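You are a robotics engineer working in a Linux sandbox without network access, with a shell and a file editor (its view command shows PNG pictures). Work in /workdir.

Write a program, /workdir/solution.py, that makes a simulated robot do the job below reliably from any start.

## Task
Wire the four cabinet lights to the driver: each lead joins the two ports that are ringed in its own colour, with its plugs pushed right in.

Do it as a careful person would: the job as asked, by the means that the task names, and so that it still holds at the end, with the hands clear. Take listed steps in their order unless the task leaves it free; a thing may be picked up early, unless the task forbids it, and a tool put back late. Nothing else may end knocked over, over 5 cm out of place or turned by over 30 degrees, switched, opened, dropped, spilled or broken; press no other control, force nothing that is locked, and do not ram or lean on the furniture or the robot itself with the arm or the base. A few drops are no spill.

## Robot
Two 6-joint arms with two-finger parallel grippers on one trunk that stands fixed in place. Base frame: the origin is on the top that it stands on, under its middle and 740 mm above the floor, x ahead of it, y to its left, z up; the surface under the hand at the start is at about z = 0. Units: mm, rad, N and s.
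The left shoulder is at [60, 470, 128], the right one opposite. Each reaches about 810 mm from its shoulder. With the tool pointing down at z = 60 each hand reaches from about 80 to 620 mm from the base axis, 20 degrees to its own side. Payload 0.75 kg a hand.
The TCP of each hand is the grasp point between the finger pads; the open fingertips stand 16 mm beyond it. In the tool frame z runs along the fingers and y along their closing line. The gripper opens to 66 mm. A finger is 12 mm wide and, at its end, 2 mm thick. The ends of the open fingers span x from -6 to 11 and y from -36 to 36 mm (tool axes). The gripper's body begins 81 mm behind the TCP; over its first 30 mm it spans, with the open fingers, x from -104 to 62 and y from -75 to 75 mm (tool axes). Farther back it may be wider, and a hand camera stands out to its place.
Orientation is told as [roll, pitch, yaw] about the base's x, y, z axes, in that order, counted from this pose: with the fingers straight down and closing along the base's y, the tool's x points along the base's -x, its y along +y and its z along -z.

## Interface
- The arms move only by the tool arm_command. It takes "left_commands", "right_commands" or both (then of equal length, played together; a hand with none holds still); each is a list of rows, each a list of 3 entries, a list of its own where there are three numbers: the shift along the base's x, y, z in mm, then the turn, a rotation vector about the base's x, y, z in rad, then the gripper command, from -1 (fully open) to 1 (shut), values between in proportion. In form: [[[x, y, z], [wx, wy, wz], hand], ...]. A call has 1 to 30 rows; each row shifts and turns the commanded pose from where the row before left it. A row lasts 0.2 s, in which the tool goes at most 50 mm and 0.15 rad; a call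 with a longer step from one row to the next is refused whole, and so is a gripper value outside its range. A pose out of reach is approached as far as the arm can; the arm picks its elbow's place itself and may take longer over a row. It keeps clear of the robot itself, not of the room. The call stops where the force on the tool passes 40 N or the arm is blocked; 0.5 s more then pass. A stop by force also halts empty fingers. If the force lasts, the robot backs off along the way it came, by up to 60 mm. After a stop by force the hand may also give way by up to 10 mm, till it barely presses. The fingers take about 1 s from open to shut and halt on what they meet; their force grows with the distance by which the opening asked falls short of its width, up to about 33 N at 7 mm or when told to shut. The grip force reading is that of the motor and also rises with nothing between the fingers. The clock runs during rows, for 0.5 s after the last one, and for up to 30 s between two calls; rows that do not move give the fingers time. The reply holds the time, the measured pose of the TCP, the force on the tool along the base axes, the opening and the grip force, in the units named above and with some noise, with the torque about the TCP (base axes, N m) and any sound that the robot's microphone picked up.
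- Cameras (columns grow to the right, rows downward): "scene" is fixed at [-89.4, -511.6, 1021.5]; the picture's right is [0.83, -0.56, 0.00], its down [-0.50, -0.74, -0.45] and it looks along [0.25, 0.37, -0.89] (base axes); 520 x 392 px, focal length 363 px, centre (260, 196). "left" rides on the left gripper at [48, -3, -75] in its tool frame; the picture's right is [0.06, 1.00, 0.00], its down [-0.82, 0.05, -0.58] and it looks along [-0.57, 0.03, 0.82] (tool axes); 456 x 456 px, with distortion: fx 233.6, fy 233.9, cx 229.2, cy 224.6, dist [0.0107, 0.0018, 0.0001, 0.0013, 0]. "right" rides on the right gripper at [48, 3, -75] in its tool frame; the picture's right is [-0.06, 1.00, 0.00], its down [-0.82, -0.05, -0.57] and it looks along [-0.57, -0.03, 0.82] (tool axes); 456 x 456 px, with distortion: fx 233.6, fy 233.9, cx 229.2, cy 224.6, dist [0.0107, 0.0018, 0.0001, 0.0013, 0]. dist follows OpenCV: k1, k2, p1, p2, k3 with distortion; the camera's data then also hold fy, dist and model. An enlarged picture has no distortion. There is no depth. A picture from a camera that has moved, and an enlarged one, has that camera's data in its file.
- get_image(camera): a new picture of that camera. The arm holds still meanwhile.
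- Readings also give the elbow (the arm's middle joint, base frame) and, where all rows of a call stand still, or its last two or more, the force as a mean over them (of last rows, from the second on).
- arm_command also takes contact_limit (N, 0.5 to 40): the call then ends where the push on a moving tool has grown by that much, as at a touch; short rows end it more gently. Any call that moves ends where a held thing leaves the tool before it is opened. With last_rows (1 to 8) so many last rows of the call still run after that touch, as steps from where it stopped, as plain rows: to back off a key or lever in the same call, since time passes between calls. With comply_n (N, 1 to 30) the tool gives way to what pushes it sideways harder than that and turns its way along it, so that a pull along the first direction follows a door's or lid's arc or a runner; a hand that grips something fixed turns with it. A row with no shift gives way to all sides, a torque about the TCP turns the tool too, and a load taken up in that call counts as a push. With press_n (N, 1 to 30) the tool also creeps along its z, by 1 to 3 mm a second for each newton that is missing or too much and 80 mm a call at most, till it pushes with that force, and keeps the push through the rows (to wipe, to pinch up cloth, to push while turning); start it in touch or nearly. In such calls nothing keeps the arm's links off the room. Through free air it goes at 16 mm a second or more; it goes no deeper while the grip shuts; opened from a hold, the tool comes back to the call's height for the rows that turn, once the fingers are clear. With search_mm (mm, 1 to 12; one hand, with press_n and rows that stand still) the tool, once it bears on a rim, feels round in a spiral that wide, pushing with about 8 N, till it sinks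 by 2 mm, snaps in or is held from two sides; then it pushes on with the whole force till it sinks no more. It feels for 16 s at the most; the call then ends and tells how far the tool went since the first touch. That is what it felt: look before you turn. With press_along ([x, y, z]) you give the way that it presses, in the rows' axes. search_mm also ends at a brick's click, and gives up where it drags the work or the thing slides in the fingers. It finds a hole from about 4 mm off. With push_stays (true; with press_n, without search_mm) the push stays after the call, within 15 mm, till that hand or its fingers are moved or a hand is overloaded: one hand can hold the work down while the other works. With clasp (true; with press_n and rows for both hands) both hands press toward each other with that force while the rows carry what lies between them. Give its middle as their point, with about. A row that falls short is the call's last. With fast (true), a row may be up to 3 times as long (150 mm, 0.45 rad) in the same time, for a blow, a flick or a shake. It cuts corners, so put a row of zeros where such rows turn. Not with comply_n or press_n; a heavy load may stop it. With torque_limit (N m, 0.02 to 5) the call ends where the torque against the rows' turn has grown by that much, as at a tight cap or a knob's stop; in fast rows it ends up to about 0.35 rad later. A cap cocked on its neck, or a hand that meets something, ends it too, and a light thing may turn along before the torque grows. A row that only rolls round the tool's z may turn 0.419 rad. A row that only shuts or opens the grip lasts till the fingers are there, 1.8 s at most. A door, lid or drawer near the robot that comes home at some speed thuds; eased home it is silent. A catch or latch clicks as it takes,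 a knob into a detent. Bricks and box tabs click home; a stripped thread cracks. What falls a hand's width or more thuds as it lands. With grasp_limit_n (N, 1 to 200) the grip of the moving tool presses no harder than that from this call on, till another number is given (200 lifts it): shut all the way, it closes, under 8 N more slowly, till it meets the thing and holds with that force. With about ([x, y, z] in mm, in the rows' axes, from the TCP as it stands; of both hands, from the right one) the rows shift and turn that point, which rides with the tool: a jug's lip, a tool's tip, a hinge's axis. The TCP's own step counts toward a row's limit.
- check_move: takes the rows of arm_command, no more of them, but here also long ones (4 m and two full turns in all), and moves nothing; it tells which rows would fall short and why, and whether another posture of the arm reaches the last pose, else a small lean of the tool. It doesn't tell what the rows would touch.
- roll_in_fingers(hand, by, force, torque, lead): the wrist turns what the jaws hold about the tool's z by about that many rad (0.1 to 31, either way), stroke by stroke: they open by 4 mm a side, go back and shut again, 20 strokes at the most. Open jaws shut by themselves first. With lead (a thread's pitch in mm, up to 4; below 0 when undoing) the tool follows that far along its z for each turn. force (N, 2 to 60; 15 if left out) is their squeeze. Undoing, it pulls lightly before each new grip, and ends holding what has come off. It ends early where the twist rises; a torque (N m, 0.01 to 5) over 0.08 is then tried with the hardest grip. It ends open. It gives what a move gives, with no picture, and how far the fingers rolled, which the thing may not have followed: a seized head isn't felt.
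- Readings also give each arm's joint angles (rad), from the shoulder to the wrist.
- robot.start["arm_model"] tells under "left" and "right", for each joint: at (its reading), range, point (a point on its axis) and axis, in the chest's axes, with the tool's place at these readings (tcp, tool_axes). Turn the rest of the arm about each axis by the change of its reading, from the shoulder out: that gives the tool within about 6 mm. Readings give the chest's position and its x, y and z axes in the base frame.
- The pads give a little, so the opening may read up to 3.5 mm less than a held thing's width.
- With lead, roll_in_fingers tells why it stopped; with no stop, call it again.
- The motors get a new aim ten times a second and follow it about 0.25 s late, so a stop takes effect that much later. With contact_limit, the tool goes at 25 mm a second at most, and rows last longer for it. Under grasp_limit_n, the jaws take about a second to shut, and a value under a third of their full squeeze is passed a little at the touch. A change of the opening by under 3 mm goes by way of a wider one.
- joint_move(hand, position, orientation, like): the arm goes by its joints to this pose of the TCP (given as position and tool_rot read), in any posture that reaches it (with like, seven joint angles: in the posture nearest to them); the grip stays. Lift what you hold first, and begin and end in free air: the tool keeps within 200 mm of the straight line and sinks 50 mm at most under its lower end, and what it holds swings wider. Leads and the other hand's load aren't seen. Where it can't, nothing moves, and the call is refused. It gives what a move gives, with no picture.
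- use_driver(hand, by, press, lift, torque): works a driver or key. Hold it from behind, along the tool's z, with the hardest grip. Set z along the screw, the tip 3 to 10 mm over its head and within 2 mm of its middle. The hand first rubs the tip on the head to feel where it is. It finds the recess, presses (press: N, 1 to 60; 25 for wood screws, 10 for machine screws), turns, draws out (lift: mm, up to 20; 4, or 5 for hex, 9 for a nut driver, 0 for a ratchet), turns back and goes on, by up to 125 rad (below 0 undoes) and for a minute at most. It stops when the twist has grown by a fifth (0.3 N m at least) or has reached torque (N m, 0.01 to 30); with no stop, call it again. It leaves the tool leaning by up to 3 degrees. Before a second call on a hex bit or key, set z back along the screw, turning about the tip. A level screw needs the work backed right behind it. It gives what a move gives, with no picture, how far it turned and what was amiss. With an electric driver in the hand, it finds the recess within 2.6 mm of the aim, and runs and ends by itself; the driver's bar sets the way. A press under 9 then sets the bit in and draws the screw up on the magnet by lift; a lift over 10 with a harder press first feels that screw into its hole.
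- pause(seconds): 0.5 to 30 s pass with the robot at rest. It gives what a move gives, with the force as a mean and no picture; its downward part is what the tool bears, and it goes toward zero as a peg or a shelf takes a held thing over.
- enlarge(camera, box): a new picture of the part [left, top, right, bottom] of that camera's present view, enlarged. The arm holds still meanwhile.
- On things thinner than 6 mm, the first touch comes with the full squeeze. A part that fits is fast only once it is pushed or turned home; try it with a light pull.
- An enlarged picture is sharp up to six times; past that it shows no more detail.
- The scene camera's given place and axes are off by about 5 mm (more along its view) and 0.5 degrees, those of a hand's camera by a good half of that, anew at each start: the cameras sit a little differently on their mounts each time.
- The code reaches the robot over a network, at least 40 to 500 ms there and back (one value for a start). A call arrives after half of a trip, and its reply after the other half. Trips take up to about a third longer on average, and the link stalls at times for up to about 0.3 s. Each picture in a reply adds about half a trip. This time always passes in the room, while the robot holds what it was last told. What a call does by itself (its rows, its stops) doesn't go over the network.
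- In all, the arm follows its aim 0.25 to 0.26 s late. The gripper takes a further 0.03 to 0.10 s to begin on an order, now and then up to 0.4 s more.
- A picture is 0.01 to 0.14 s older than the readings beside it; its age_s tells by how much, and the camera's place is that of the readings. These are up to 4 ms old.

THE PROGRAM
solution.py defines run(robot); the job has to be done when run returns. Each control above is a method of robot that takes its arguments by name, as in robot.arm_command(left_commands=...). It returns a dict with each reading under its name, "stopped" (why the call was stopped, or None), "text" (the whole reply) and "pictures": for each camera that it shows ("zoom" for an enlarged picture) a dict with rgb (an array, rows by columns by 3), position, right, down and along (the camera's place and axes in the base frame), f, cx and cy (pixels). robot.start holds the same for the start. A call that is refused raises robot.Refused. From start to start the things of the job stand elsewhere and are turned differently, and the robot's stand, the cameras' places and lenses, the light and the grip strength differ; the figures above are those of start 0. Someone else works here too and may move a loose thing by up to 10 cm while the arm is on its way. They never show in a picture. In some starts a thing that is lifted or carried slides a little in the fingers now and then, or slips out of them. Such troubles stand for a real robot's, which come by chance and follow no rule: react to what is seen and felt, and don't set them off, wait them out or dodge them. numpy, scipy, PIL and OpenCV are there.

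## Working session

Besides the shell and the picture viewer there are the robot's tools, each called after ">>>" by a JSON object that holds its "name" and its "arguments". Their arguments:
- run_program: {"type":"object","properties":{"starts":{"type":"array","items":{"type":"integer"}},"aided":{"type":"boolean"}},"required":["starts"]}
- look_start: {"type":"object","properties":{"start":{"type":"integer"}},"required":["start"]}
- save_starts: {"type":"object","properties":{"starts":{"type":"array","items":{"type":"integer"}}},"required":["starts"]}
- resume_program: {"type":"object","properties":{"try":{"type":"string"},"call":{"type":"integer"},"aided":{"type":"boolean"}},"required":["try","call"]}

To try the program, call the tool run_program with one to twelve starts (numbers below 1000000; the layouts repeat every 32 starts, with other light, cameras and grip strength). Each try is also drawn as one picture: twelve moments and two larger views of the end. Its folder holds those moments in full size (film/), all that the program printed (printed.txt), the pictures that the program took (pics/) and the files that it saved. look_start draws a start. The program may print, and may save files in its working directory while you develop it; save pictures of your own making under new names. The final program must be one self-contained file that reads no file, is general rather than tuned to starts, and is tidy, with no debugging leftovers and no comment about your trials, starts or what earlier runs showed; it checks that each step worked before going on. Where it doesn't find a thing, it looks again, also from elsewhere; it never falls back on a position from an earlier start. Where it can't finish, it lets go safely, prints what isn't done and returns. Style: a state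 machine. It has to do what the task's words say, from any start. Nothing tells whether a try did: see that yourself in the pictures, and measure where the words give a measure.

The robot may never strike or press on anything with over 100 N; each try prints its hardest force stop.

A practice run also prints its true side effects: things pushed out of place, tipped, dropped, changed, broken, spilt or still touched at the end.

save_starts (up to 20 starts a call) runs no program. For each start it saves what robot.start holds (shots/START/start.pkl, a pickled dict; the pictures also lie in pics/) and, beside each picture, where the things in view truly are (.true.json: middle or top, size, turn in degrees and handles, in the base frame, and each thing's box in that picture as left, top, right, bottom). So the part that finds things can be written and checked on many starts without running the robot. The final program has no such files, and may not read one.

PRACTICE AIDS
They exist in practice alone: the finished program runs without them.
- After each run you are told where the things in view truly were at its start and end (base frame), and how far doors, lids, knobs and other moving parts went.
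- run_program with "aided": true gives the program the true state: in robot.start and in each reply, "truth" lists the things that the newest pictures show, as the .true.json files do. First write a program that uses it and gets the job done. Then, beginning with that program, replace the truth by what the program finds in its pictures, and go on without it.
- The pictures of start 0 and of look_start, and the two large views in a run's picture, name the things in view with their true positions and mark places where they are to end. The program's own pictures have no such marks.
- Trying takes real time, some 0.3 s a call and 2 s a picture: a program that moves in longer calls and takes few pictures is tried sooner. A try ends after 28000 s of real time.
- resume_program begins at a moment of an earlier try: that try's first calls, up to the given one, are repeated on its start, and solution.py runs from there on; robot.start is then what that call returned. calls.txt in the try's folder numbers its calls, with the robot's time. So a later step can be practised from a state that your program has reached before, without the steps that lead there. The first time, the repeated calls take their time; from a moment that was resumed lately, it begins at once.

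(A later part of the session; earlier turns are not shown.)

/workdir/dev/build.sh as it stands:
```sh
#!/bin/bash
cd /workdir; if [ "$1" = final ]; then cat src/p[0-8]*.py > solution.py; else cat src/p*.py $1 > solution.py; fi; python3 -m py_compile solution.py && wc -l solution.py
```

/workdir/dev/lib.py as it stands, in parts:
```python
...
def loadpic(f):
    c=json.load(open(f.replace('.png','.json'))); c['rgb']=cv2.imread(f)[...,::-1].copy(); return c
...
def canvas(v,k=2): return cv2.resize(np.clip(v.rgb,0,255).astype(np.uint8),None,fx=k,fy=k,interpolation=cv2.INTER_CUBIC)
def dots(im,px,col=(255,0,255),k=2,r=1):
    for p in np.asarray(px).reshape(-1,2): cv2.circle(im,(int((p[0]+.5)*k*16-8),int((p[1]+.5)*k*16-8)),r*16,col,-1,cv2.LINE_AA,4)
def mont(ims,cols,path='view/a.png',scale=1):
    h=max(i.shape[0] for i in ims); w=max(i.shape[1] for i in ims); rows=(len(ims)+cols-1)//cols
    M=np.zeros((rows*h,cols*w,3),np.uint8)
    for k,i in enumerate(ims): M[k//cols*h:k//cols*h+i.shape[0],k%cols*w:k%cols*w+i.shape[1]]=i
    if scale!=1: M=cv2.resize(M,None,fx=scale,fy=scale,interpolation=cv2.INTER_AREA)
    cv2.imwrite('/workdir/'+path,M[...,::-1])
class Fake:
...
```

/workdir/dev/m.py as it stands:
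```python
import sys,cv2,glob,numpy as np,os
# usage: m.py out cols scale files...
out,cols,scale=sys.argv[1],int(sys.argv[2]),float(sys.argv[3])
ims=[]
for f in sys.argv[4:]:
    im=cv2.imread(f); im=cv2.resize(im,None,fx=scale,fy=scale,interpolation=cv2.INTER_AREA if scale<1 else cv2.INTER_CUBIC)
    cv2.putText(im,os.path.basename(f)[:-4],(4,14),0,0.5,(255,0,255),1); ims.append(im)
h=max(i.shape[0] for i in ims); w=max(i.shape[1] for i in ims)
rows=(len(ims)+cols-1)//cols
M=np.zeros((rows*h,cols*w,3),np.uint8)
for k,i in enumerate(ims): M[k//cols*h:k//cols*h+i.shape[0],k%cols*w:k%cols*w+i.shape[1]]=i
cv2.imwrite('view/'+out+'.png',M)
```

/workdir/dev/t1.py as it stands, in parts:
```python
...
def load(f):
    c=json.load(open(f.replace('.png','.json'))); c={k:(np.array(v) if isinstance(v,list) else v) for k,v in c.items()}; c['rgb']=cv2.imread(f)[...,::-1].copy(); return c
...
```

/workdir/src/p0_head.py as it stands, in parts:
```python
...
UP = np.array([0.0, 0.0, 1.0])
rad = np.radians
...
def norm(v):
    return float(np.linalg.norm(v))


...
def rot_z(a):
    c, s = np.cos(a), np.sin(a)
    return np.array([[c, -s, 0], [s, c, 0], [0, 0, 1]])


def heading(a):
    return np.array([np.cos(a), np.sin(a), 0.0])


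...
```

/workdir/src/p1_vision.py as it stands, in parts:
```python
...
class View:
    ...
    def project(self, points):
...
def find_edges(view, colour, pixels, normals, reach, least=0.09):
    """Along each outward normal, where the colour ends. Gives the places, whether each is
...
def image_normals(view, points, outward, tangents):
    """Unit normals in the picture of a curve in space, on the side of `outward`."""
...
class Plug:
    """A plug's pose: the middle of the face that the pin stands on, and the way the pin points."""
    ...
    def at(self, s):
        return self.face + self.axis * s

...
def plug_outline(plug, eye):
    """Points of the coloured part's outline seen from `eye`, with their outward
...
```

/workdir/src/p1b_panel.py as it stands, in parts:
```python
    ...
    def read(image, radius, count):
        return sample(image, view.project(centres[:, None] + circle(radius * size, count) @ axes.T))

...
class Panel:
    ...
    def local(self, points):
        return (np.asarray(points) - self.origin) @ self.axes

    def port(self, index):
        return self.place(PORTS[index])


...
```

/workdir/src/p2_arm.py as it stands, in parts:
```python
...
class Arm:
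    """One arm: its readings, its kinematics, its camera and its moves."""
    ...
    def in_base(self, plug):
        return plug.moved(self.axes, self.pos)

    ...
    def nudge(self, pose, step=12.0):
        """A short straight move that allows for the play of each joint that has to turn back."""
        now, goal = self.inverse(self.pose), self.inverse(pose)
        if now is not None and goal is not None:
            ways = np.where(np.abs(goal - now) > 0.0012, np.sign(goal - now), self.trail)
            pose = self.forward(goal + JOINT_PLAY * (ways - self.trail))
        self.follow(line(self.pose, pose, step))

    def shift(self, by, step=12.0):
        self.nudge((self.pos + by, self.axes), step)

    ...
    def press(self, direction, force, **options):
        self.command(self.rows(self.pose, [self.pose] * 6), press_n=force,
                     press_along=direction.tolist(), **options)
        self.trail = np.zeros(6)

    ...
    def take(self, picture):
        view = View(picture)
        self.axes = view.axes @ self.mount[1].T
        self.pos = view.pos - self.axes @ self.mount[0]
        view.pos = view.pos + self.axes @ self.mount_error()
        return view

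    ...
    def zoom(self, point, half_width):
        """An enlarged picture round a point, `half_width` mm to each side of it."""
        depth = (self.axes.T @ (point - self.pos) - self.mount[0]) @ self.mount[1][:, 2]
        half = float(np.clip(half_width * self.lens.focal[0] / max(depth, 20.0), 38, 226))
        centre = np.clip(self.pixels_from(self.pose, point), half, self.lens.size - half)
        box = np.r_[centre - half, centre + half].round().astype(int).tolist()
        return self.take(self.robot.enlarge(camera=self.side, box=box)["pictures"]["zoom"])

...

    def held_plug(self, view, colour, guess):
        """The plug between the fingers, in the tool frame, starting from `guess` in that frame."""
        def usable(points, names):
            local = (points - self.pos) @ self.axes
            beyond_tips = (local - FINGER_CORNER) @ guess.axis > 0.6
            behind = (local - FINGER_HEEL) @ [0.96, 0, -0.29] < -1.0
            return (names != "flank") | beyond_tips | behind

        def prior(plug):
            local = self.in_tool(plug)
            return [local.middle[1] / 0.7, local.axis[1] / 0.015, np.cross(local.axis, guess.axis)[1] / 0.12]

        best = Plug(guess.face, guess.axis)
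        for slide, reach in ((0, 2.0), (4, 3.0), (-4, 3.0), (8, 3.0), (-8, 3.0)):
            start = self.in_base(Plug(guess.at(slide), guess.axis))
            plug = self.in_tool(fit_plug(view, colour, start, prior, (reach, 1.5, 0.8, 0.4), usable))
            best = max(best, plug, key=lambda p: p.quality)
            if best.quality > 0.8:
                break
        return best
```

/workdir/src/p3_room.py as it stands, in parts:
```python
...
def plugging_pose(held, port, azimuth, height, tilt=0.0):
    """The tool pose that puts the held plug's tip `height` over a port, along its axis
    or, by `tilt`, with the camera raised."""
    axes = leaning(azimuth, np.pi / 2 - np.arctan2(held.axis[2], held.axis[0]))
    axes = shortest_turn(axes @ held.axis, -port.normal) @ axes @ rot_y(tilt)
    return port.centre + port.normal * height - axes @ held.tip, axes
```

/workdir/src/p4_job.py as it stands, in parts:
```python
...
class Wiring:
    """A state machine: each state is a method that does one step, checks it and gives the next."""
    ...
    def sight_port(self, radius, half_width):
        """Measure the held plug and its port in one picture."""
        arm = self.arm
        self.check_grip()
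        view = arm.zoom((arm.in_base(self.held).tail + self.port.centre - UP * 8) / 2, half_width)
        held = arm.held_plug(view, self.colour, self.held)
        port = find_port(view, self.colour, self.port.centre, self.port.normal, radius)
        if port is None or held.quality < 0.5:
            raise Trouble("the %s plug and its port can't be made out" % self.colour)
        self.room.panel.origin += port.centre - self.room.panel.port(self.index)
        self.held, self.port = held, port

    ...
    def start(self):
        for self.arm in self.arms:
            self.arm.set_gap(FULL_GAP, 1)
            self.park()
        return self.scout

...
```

>>> {"name": "run_program", "arguments": {"starts": [0,7], "aided": true}}

```text
start 0: the program ran to its end; ended at 156 s after 112 calls; force stops 0; side effects: wi yellow lead a is still touched; picture: runs/015_start0/film.png
truly, at the start (base frame, mm): red light lead middle [321.0, 550.0, 3.0]; red barrel plug middle [315.0, 446.0, 7.0], turned -53.0 degrees; red barrel plug middle [356.0, 454.0, 7.0], turned -165.0 degrees; yellow light lead middle [242.0, 593.0, 3.0]; yellow barrel plug middle [217.0, 475.0, 6.0], turned -10.0 degrees; yellow barrel plug middle [278.0, 514.0, 6.0], turned 179.0 degrees; green light lead middle [437.0, -457.0, 3.0]; green barrel plug middle [416.0, -356.0, 7.0], turned -170.0 degrees; green barrel plug middle [458.0, -356.0, 7.0], turned -27.0 degrees; blue light lead middle [285.0, -461.0, 3.0]; blue barrel plug middle [239.0, -369.0, 7.0], turned -29.0 degrees; blue barrel plug middle [279.0, -358.0, 7.0], turned 3.0 degrees; cabinet light panel middle [251.0, 49.0, 21.0], turned -108.0 degrees
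truly, at the end (base frame, mm): red light lead middle [321.0, 549.0, 3.0]; red barrel plug middle [315.0, 446.0, 7.0], turned -2.0 degrees; red barrel plug middle [356.0, 454.0, 7.0], turned -161.0 degrees; yellow light lead middle [252.0, 96.0, 156.0]; yellow barrel plug middle [286.0, 92.0, 63.0], turned 170.0 degrees; yellow barrel plug middle [223.0, 137.0, 54.0], turned -86.0 degrees; green light lead middle [437.0, -457.0, 3.0]; green barrel plug middle [416.0, -356.0, 7.0], turned -170.0 degrees; green barrel plug middle [458.0, -356.0, 7.0], turned -27.0 degrees; blue light lead middle [285.0, -461.0, 3.0]; blue barrel plug middle [239.0, -369.0, 7.0], turned -29.0 degrees; blue barrel plug middle [279.0, -358.0, 7.0], turned 3.0 degrees; cabinet light panel middle [251.0, 48.0, 21.0], turned -108.0 degrees
.80 off along -7.1 across 4.5 h 14.8 az 90
    held [10.7 -0.  19.6] ang 38.1 ahead 4.6 q0.90
    port [231.1 139.5  45.1] q0.81 off along -0.0 across -1.6 h 4.9 az 90
    held [10.7  0.  19.4] ang 38.1 ahead 4.5 q0.91
    port [231.2 139.5  45.4] q0.70 off along -0.7 across -0.8 h 3.6 az 90
== insert t72 pic22 left yellow 0
      l t78 n6 [229.9 148.4  63.5] F [ 0.6 -0.1  1. ] gap 11.5 q5 0.63 ['the left tool went since the first touch: [-0.1, -1.2, -6.0]', 'heard: snap', 'stopped in row 6 (left hand): it sank and bears again, or is held from two sides; the commanded pose is now th']
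    height_in_port -0.6
    SEATED yellow off along -2.2 across -0.1 h -10.4
== release t78 pic23 left yellow 0
    height_in_port -0.3
== survey t86 pic24 left yellow 0
   panel (array([234.7,  40.8,   1.3]), -110, 'yrbgrygb')
== choose t92 pic25 left yellow 0
== find t92 pic25 left yellow 5
   mount [array([-0.7,  3.1,  0.3])] 3
   spot yellow [Plug([295.1 258.3  -1.8] brg 115 dip 16 q0.96)]
== approach t96 pic27 left yellow 5
   again Plug([299.6 264.9   0.5] brg 116 dip 15 q1.00) tool [299.8 242.7  76.7]
    angle 40
== grasp t105 pic28 left yellow 5
   again Plug([300.7 266.    2.8] brg 117 dip 15 q1.00) tool [308.5 249.2  38. ]
   again Plug([301.3 266.4   3.3] brg 117 dip 15 q1.00) tool [308.7 249.9  21. ]
   again Plug([301.3 266.5   3.1] brg 117 dip 14 q1.00) tool [309.1 250.   20.7]
   again Plug([301.3 266.5   3. ] brg 117 dip 15 q1.00) tool [309.  249.9  20.6]
    held [12.2 -0.  21.4] ang 37.8 ahead 6.9 q1.00
== carry t118 pic33 left yellow 5
    held [13.2  0.1 20.9] ang 31.1 ahead 7.0 q0.88
    port [287.6  83.   39.2] q0.85 off along -14.2 across 3.0 h 38.0 az 40
== align t123 pic34 left yellow 5
    held [12.4 -0.  20.6] ang 38.6 ahead 6.5 q0.97
    port [291.8  84.7  40. ] q0.83 off along -5.4 across -0.3 h 16.1 az 40
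    held [13.7 -0.1 18.3] ang 33.7 ahead 6.2 q1.00
    port [290.9  85.1  39.6] q0.76 off along 3.6 across -2.0 h 4.9 az 40
    held [13.5 -0.2 18.6] ang 34.3 ahead 6.2 q1.00
    port [291.5  85.7  39.8] q0.81 off along -1.5 across -1.3 h 4.1 az 40
    held [13.8 -0.1 18.4] ang 32.6 ahead 6.3 q0.96
    port [291.4  85.6  39.8] q0.67 off along 0.5 across -0.8 h 1.8 az 40
== insert t134 pic38 left yellow 5
      l t154 n6 [298.4  92.1  68.7] F [ 5.2 -1.1  9.9] gap 11.5 q5 1.41 ['the left tool went since the first touch: [0.6, -0.2, -0.5]']
    height_in_port 8.3
Setback: the yellow plug didn't go into its port
== recover t156 pic39 left yellow 5

start 7: the program ran to its end; ended at 169 s after 142 calls; force stops 0; side effects: none; picture: runs/015_start7/film.png
truly, at the start (base frame, mm): red light lead middle [506.0, 511.0, 3.0]; red barrel plug middle [439.0, 433.0, 7.0], turned -153.0 degrees; red barrel plug middle [475.0, 413.0, 7.0], turned 162.0 degrees; yellow light lead middle [341.0, 494.0, 3.0]; yellow barrel plug middle [317.0, 394.0, 7.0], turned -12.0 degrees; yellow barrel plug middle [359.0, 393.0, 7.0], turned -169.0 degrees; green light lead middle [444.0, -511.0, 3.0]; green barrel plug middle [423.0, -411.0, 7.0], turned -170.0 degrees; green barrel plug middle [465.0, -410.0, 7.0], turned -27.0 degrees; blue light lead middle [311.0, -540.0, 3.0]; blue barrel plug middle [291.0, -439.0, 7.0], turned -45.0 degrees; blue barrel plug middle [333.0, -439.0, 7.0], turned -13.0 degrees; cabinet light panel middle [334.0, 26.0, 21.0], turned -92.0 degrees
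truly, at the end (base frame, mm): red light lead middle [354.0, 86.0, 89.0]; red barrel plug middle [281.0, 53.0, 54.0], turned -157.0 degrees; yellow light lead middle [341.0, 494.0, 3.0]; yellow barrel plug middle [317.0, 394.0, 7.0], turned -12.0 degrees; yellow barrel plug middle [359.0, 393.0, 7.0], turned -169.0 degrees; green light lead middle [444.0, -511.0, 3.0]; green barrel plug middle [423.0, -411.0, 7.0], turned -170.0 degrees; green barrel plug middle [465.0, -410.0, 7.0], turned -27.0 degrees; blue light lead middle [311.0, -540.0, 3.0]; blue barrel plug middle [291.0, -439.0, 7.0], turned -45.0 degrees; blue barrel plug middle [333.0, -439.0, 7.0], turned -13.0 degrees; folded green work t-shirt middle [242.0, 768.0, 29.0], turned -89.0 degrees; folded green work t-shirt middle [249.0, 771.0, 9.0], turned -91.0 degrees; cabinet light panel middle [334.0, 26.0, 21.0], turned -92.0 degrees
survey t72 pic24 left red 4
   panel (array([314. ,  17.8,   0. ]), -97, 'yrbgrygb')
== choose t78 pic25 left red 4
== find t78 pic25 left red 1
   mount [array([ 3.6, -2.8,  1.7])] 3
   spot red [Plug([426.3 328.8  -4.3] brg 88 dip 3 q1.00)]
== approach t82 pic27 left red 1
   again Plug([431.9 323.5  -0.3] brg 88 dip 1 q1.00) tool [419.1 310.3  75.7]
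    angle 20
== grasp t89 pic28 left red 1
   again Plug([433.4 326.7   1.8] brg 88 dip 3 q1.00) tool [431.7 308.2  32.1]
   again Plug([434.2 327.9   1.6] brg 88 dip 6 q1.00) tool [433.8 309.3  14.1]
   again Plug([434.5 327.7   2.4] brg 88 dip 5 q1.00) tool [434.2 309.8  14.7]
   again Plug([434.2 327.5   2. ] brg 88 dip 5 q1.00) tool [434.3 309.3  14.2]
    held [15.   0.2 16.5] ang 22.2 ahead 6.6 q1.00
== lay_down t100 pic33 left red 1
    angle 40
== grasp t114 pic33 left red 1
   again Plug([412.6 331.9  -0.5] brg 105 dip 4 q0.91) tool [419.2 310.2  10.5]
   again Plug([411.4 331.6  -0.2] brg 105 dip 3 q1.00) tool [416.7 307.7  10.6]
   again Plug([411.5 332.   -0.3] brg 105 dip 2 q1.00) tool [416.9 307.8  10.3]
   again Plug([411.3 331.8  -0.8] brg 105 dip 2 q0.98) tool [416.9 307.4   9.7]
    held [13.3  0.2 22.7] ang 41.0 ahead 8.7 q1.00
== carry t125 pic38 left red 1
    held [12.7  0.3 24. ] ang 42.2 ahead 9.1 q1.00
    port [283.8  48.   47.9] q1.00 off along -5.3 across 6.6 h 45.4 az 80
== align t130 pic39 left red 1
    held [13.2  0.2 23.1] ang 41.0 ahead 8.9 q0.88
    port [287.6  53.   48.1] q0.93 off along -2.1 across 5.0 h 14.0 az 80
    held [13.3  0.2 22.8] ang 40.6 ahead 8.8 q0.98
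    port [287.5  54.1  47.5] q0.80 off along -0.2 across 1.0 h 4.5 az 80
== insert t137 pic41 left red 1
      l t142 n6 [288.   62.4  70.3] F [-0.6 -1.4 -2. ] gap 11.2 q5 0.68 ['the left tool went since the first touch: [0.1, -0.8, -6.2]', 'heard: snap', 'stopped in row 6 (left hand): it sank and bears again, or is held from two sides; the commanded pose is now th']
    height_in_port -0.7
    SEATED red off along -2.4 across -0.1 h -10.5
== release t142 pic42 left red 1
    height_in_port -0.6
== survey t148 pic43 left red 1
   panel (array([315.4,  18.3,   0.1]), -97, 'yrbgrygb')
== choose t154 pic44 left red 1
== find t154 pic44 left yellow 0
   mount [array([ 3.4, -2.7,  1.8])] 4
   spot yellow [Plug([301.9 382.7  -5.6] brg -96 dip -4 q1.00), Plug([345.  378.3  -7.6] brg -97 dip -5 q1.00)]
== approach t158 pic46 left yellow 0
Setback: the yellow plug isn't where it was
== recover t169 pic47 left yellow 0
```

```bash
cd /workdir && cat > dev/pics.sh <<'E'
#!/bin/bash
# pics.sh rundir cols scale picnumbers... (numbers as in the trace, 1-based after the start pictures)
cd /workdir; R=$(ls -d runs/$1* | tail -1); c=$2; s=$3; shift 3
L=($(ls $R/pics/*.png | tail -n +4)); F=""
for k in "$@"; do F="$F ${L[$((k-1))]}"; done
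python3 dev/m.py a $c $s $F
E
chmod +x dev/pics.sh; head -42 runs/015_start0/printed.txt | cut -c1-170; dev/pics.sh 015_start0 4 0.8 1 5 9 24 25 26 28 33 34 35 38 39
```

```text
== start t0 pic0 left None None
== scout t8 pic0 right None None
   mount [array([-0.6,  2.9,  0.2])] 1
   spot red [Plug([358.2 428.9  -3.8] brg -81 dip 0 q1.00), Plug([314.6 421.9  -2. ] brg -89 dip -1 q1.00)]
   spot yellow [Plug([277.9 490.8  -1.4] brg -94 dip -2 q1.00), Plug([216.7 452.3   8. ] brg -102 dip 2 q1.00)]
   spot green []
   spot blue []
   mount [] 0
   spot green [Plug([ 450.2 -338.3    9.3] brg 91 dip -2 q0.92), Plug([ 408.1 -338.6   10.1] brg 91 dip -3 q0.79)]
   spot blue [Plug([ 266.2 -341.1    9.9] brg 106 dip 1 q1.00), Plug([ 225.2 -352.7   12.3] brg 106 dip 1 q1.00)]
== survey t21 pic8 left None None
   panel (array([245.6,  37.9,   7.5]), -109, '??bgrygb')
   panel (array([243. ,  40.1,   5.8]), -109, 'yrbgrygb')
== choose t29 pic10 left None None
== find t29 pic10 left yellow 0
   mount [array([-0.6,  2.9,  0.2])] 2
   spot yellow [Plug([216.8 448.9  -5.7] brg -103 dip 16 q1.00), Plug([282.2 487.3  -0.8] brg -93 dip -0 q0.83)]
== approach t35 pic12 left yellow 0
   again Plug([284.5 501.2   5.6] brg -91 dip 4 q1.00) tool [279.7 506.8  76.4]
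    angle 40
== grasp t43 pic13 left yellow 0
   again Plug([282.2 502.1   7.1] brg -92 dip 2 q1.00) tool [286.  521.1  38.4]
   again Plug([281.6 503.    6.1] brg -91 dip 2 q1.00) tool [283.3 522.6  15.6]
   again Plug([281.5 502.9   6.1] brg -91 dip 2 q1.00) tool [283.2 522.6  15.5]
   again Plug([281.4 503.    6. ] brg -91 dip 2 q1.00) tool [283.1 522.7  15.5]
    held [10.7 -0.1 19.8] ang 38.8 ahead 4.7 q0.94
== carry t55 pic18 left yellow 0
    held [10.7  0.  20. ] ang 36.6 ahead 4.8 q0.97
    port [226.9 133.8  45.8] q1.00 off along 0.8 across 1.8 h 43.7 az 90
== align t62 pic19 left yellow 0
    held [10.5 -0.2 19.9] ang 38.8 ahead 4.6 q0.99
    port [231.4 139.8  45.2] q0.80 off along -7.1 across 4.5 h 14.8 az 90
    held [10.7 -0.  19.6] ang 38.1 ahead 4.6 q0.90
    port [231.1 139.5  45.1] q0.81 off along -0.0 across -1.6 h 4.9 az 90
    held [10.7  0.  19.4] ang 38.1 ahead 4.5 q0.91
    port [231.2 139.5  45.4] q0.70 off along -0.7 across -0.8 h 3.6 az 90
== insert t72 pic22 left yellow 0
      l t78 n6 [229.9 148.4  63.5] F [ 0.6 -0.1  1. ] gap 11.5 q5 0.63 ['the left tool went since the first touch: [-0.1, -1.2, -6.0]', 'heard: snap', 'stopped in row 6 (
    height_in_port -0.6
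    SEATED yellow off along -2.2 across -0.1 h -10.4
== release t78 pic23 left yellow 0
    height_in_port -0.3
```

View /workdir/view/a.png

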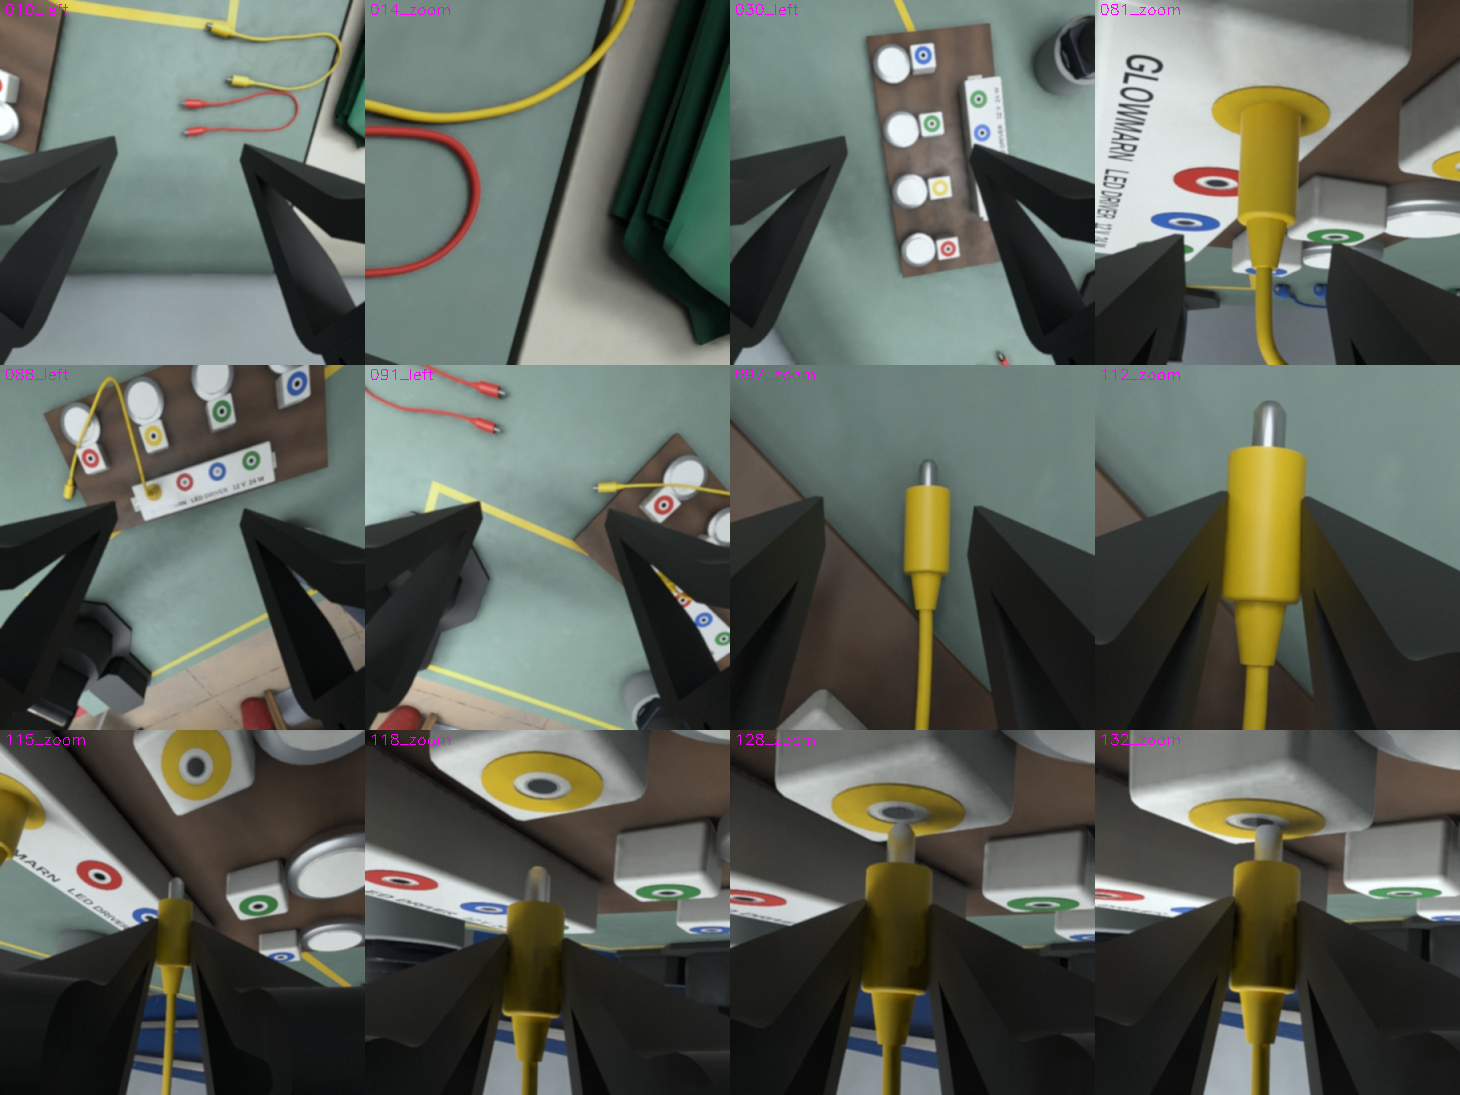

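```bash
cd /workdir && cat >> dev/lib.py <<'E'
def pics(run): 
    R=sorted(glob.glob(f'/workdir/runs/{run}*'))[-1]; return [None]+sorted(glob.glob(R+'/pics/*.png'))[3:]
def arm_for(run,side,err=(0,0,0)):
    s=int(sorted(glob.glob(f'/workdir/runs/{run}*'))[-1].split('start')[1]); d=pickle.load(open(f'/workdir/shots/{s%32}/start.pkl','rb'))
    a=Arm(Fake(d),side,[]); a.mount_errors=[np.array(err,float)]; return a
E
cat > dev/t15.py <<'E'
exec(open('/workdir/dev/lib.py').read())
P=pics('015_start0'); a=arm_for('015_start0','left',(-.7,3.1,.3)); ims=[]
g=Plug([12.2,0,21.4],[np.cos(rad(37.8)),0,np.sin(rad(37.8))])
for k in (33,35,38,39):
    v=a.take(loadpic(P[k])); h=a.held_plug(v,'yellow',g); w=a.in_base(h)
    pts,out,tan,names=plug_outline(w,v.pos); px,nr=image_normals(v,pts,out,tan); f,good,_=find_edges(v,'yellow',px,nr,3)
    im=canvas(v,4); dots(im,f[good],(255,0,255),k=4,r=2); dots(im,v.project(plug_outline(a.in_base(g),v.pos)[0]),(0,255,255),k=4,r=1); dots(im,v.project(w.tip),(255,0,0),k=4,r=2)
    c=(v.project(w.at(-10))*4).astype(int); y0=max(c[1]-700,0); ims.append(im[y0:y0+1300,c[0]-230:c[0]+230])
mont(ims,4)
E
python3 dev/t15.py
```

```text
    held [12.17  0.22 21.54] ang 37.9 ahead 6.9 q1.00
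    held [12.24  0.2  20.85] ang 38.9 ahead 6.6 q0.97
    held [13.79  0.14 18.48] ang 32.4 ahead 6.3 q0.96
    held [13.06  0.01 18.89] ang 35.2 ahead 6.0 q1.00
```

View /workdir/view/a.png

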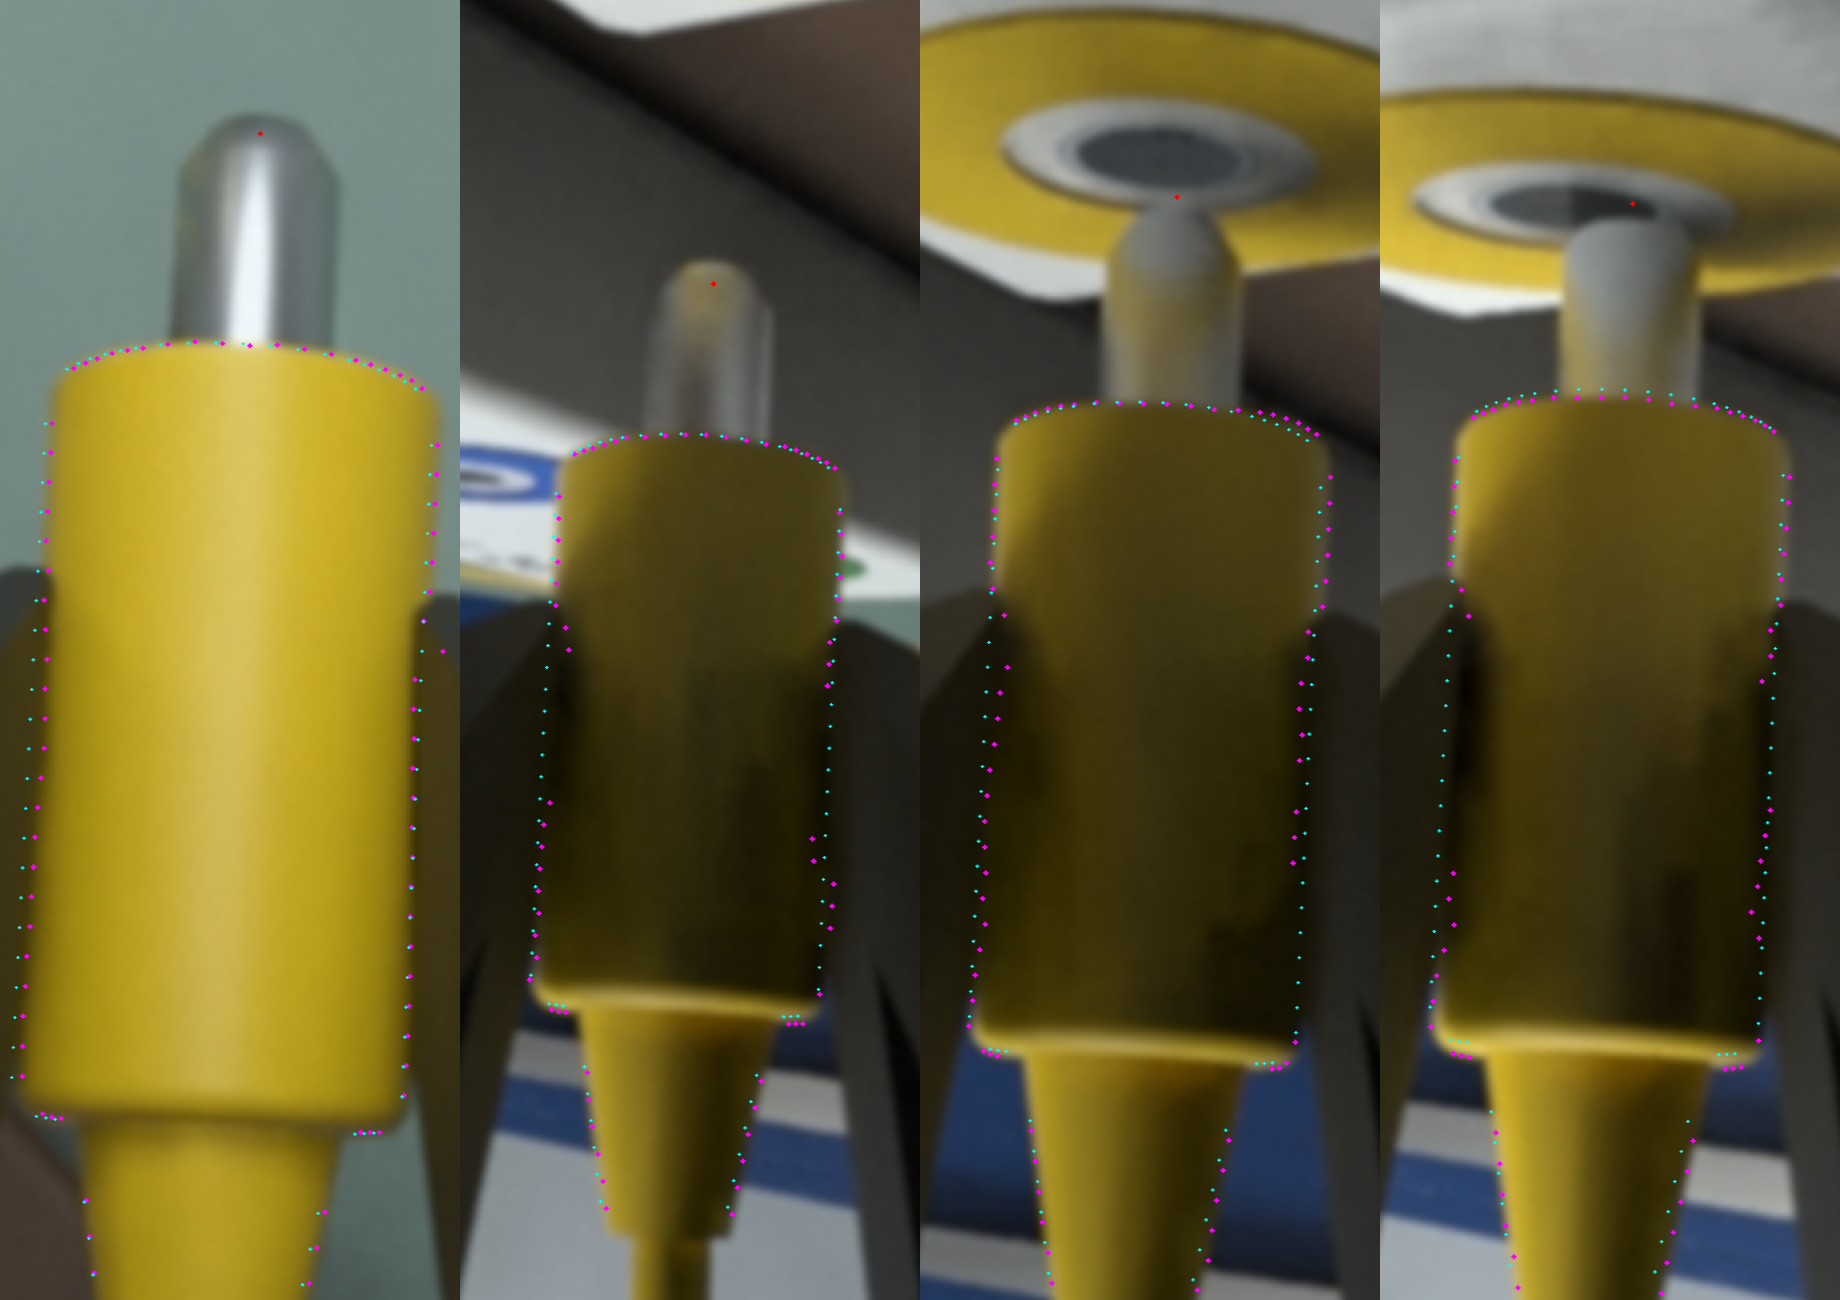

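```bash
cd /workdir && python3 - <<'E'
s=open('src/p2_arm.py').read()
s=s.replace('''    def held_plug(self, view, colour, guess):
        """The plug between the fingers, in the tool frame, starting from `guess` in that frame."""''','''    def held_plug(self, view, colour, guess, doubt=0.12):
        """The plug between the fingers, in the tool frame, starting from `guess` in that frame,
        whose angle is right to `doubt` rad."""''')
s=s.replace("np.cross(local.axis, guess.axis)[1] / 0.12]","np.cross(local.axis, guess.axis)[1] / doubt]")
open('src/p2_arm.py','w').write(s)
s=open('src/p4_job.py').read()
s=s.replace("        held = arm.held_plug(view, self.colour, self.held)\n        port =","        held = arm.held_plug(view, self.colour, self.held, 0.004)\n        port =")
open('src/p4_job.py','w').write(s)
E
cat > dev/e6.py <<'E'

def _trials(w):
    arm = w.arm; rng = np.random.default_rng(int(abs(w.port.centre[0]) * 10))
    def off():
        d = arm.in_base(w.held).tip - w.port.centre; h = d @ w.port.normal
        return np.r_[((d - h * w.port.normal) @ rot_z(w.azimuth))[:2], h]
    def pose(o, h):
        p, a = plugging_pose(w.held, w.port, w.azimuth, h); return p + rot_z(w.azimuth) @ np.r_[o, 0], a
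    def steer(o, h, within, n=4):
        for _ in range(n):
            arm.nudge(pose(o, h), 6.0); e = off()
            if norm(e[:2] - o) < within and abs(e[2] - h) < 1.5: break
    for trial in range(9):
        mode = ('drag', 'search7', 'search10')[trial % 3]
        o = np.array([-2.3, 0.0]) + (np.array([4.0, 0]) if mode == 'drag' else 3.5 * heading(rng.uniform(0, 6.28))[:2])
        steer(o, 8, 1.5); w.sight_port(10, 36); steer(o, 2, 0.7); w.sounds.clear()
        print('TRIAL', mode, o, 'at', off())
        if mode == 'drag':
            for k in range(8):
                arm.nudge(pose(o - [1.5 * max(k - 1, 0), 0], -3.5), 3.0); e = off(); print('     step', e)
                if e[2] < -2.8: break
            arm.press(-w.port.normal, 14, search_mm=4)
        else:
            arm.nudge(pose(o, -2), 3.0); print('     landed', off())
            arm.press(-w.port.normal, 14, search_mm=int(mode[6:]))
        print('RESULT', mode, w.sounds, off())
        for k in range(4):
            arm.shift(UP * 10, 4.0)
            if off()[2] > 4: break
        w.sight_port(12, 36)
        print('   free fit:'); arm.held_plug(arm.zoom(arm.in_base(w.held).at(-12), 32), w.colour, w.held)
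    return None
Wiring.insert = _trials
E
dev/build.sh dev/e6.py
```

```text
1356 solution.py
```

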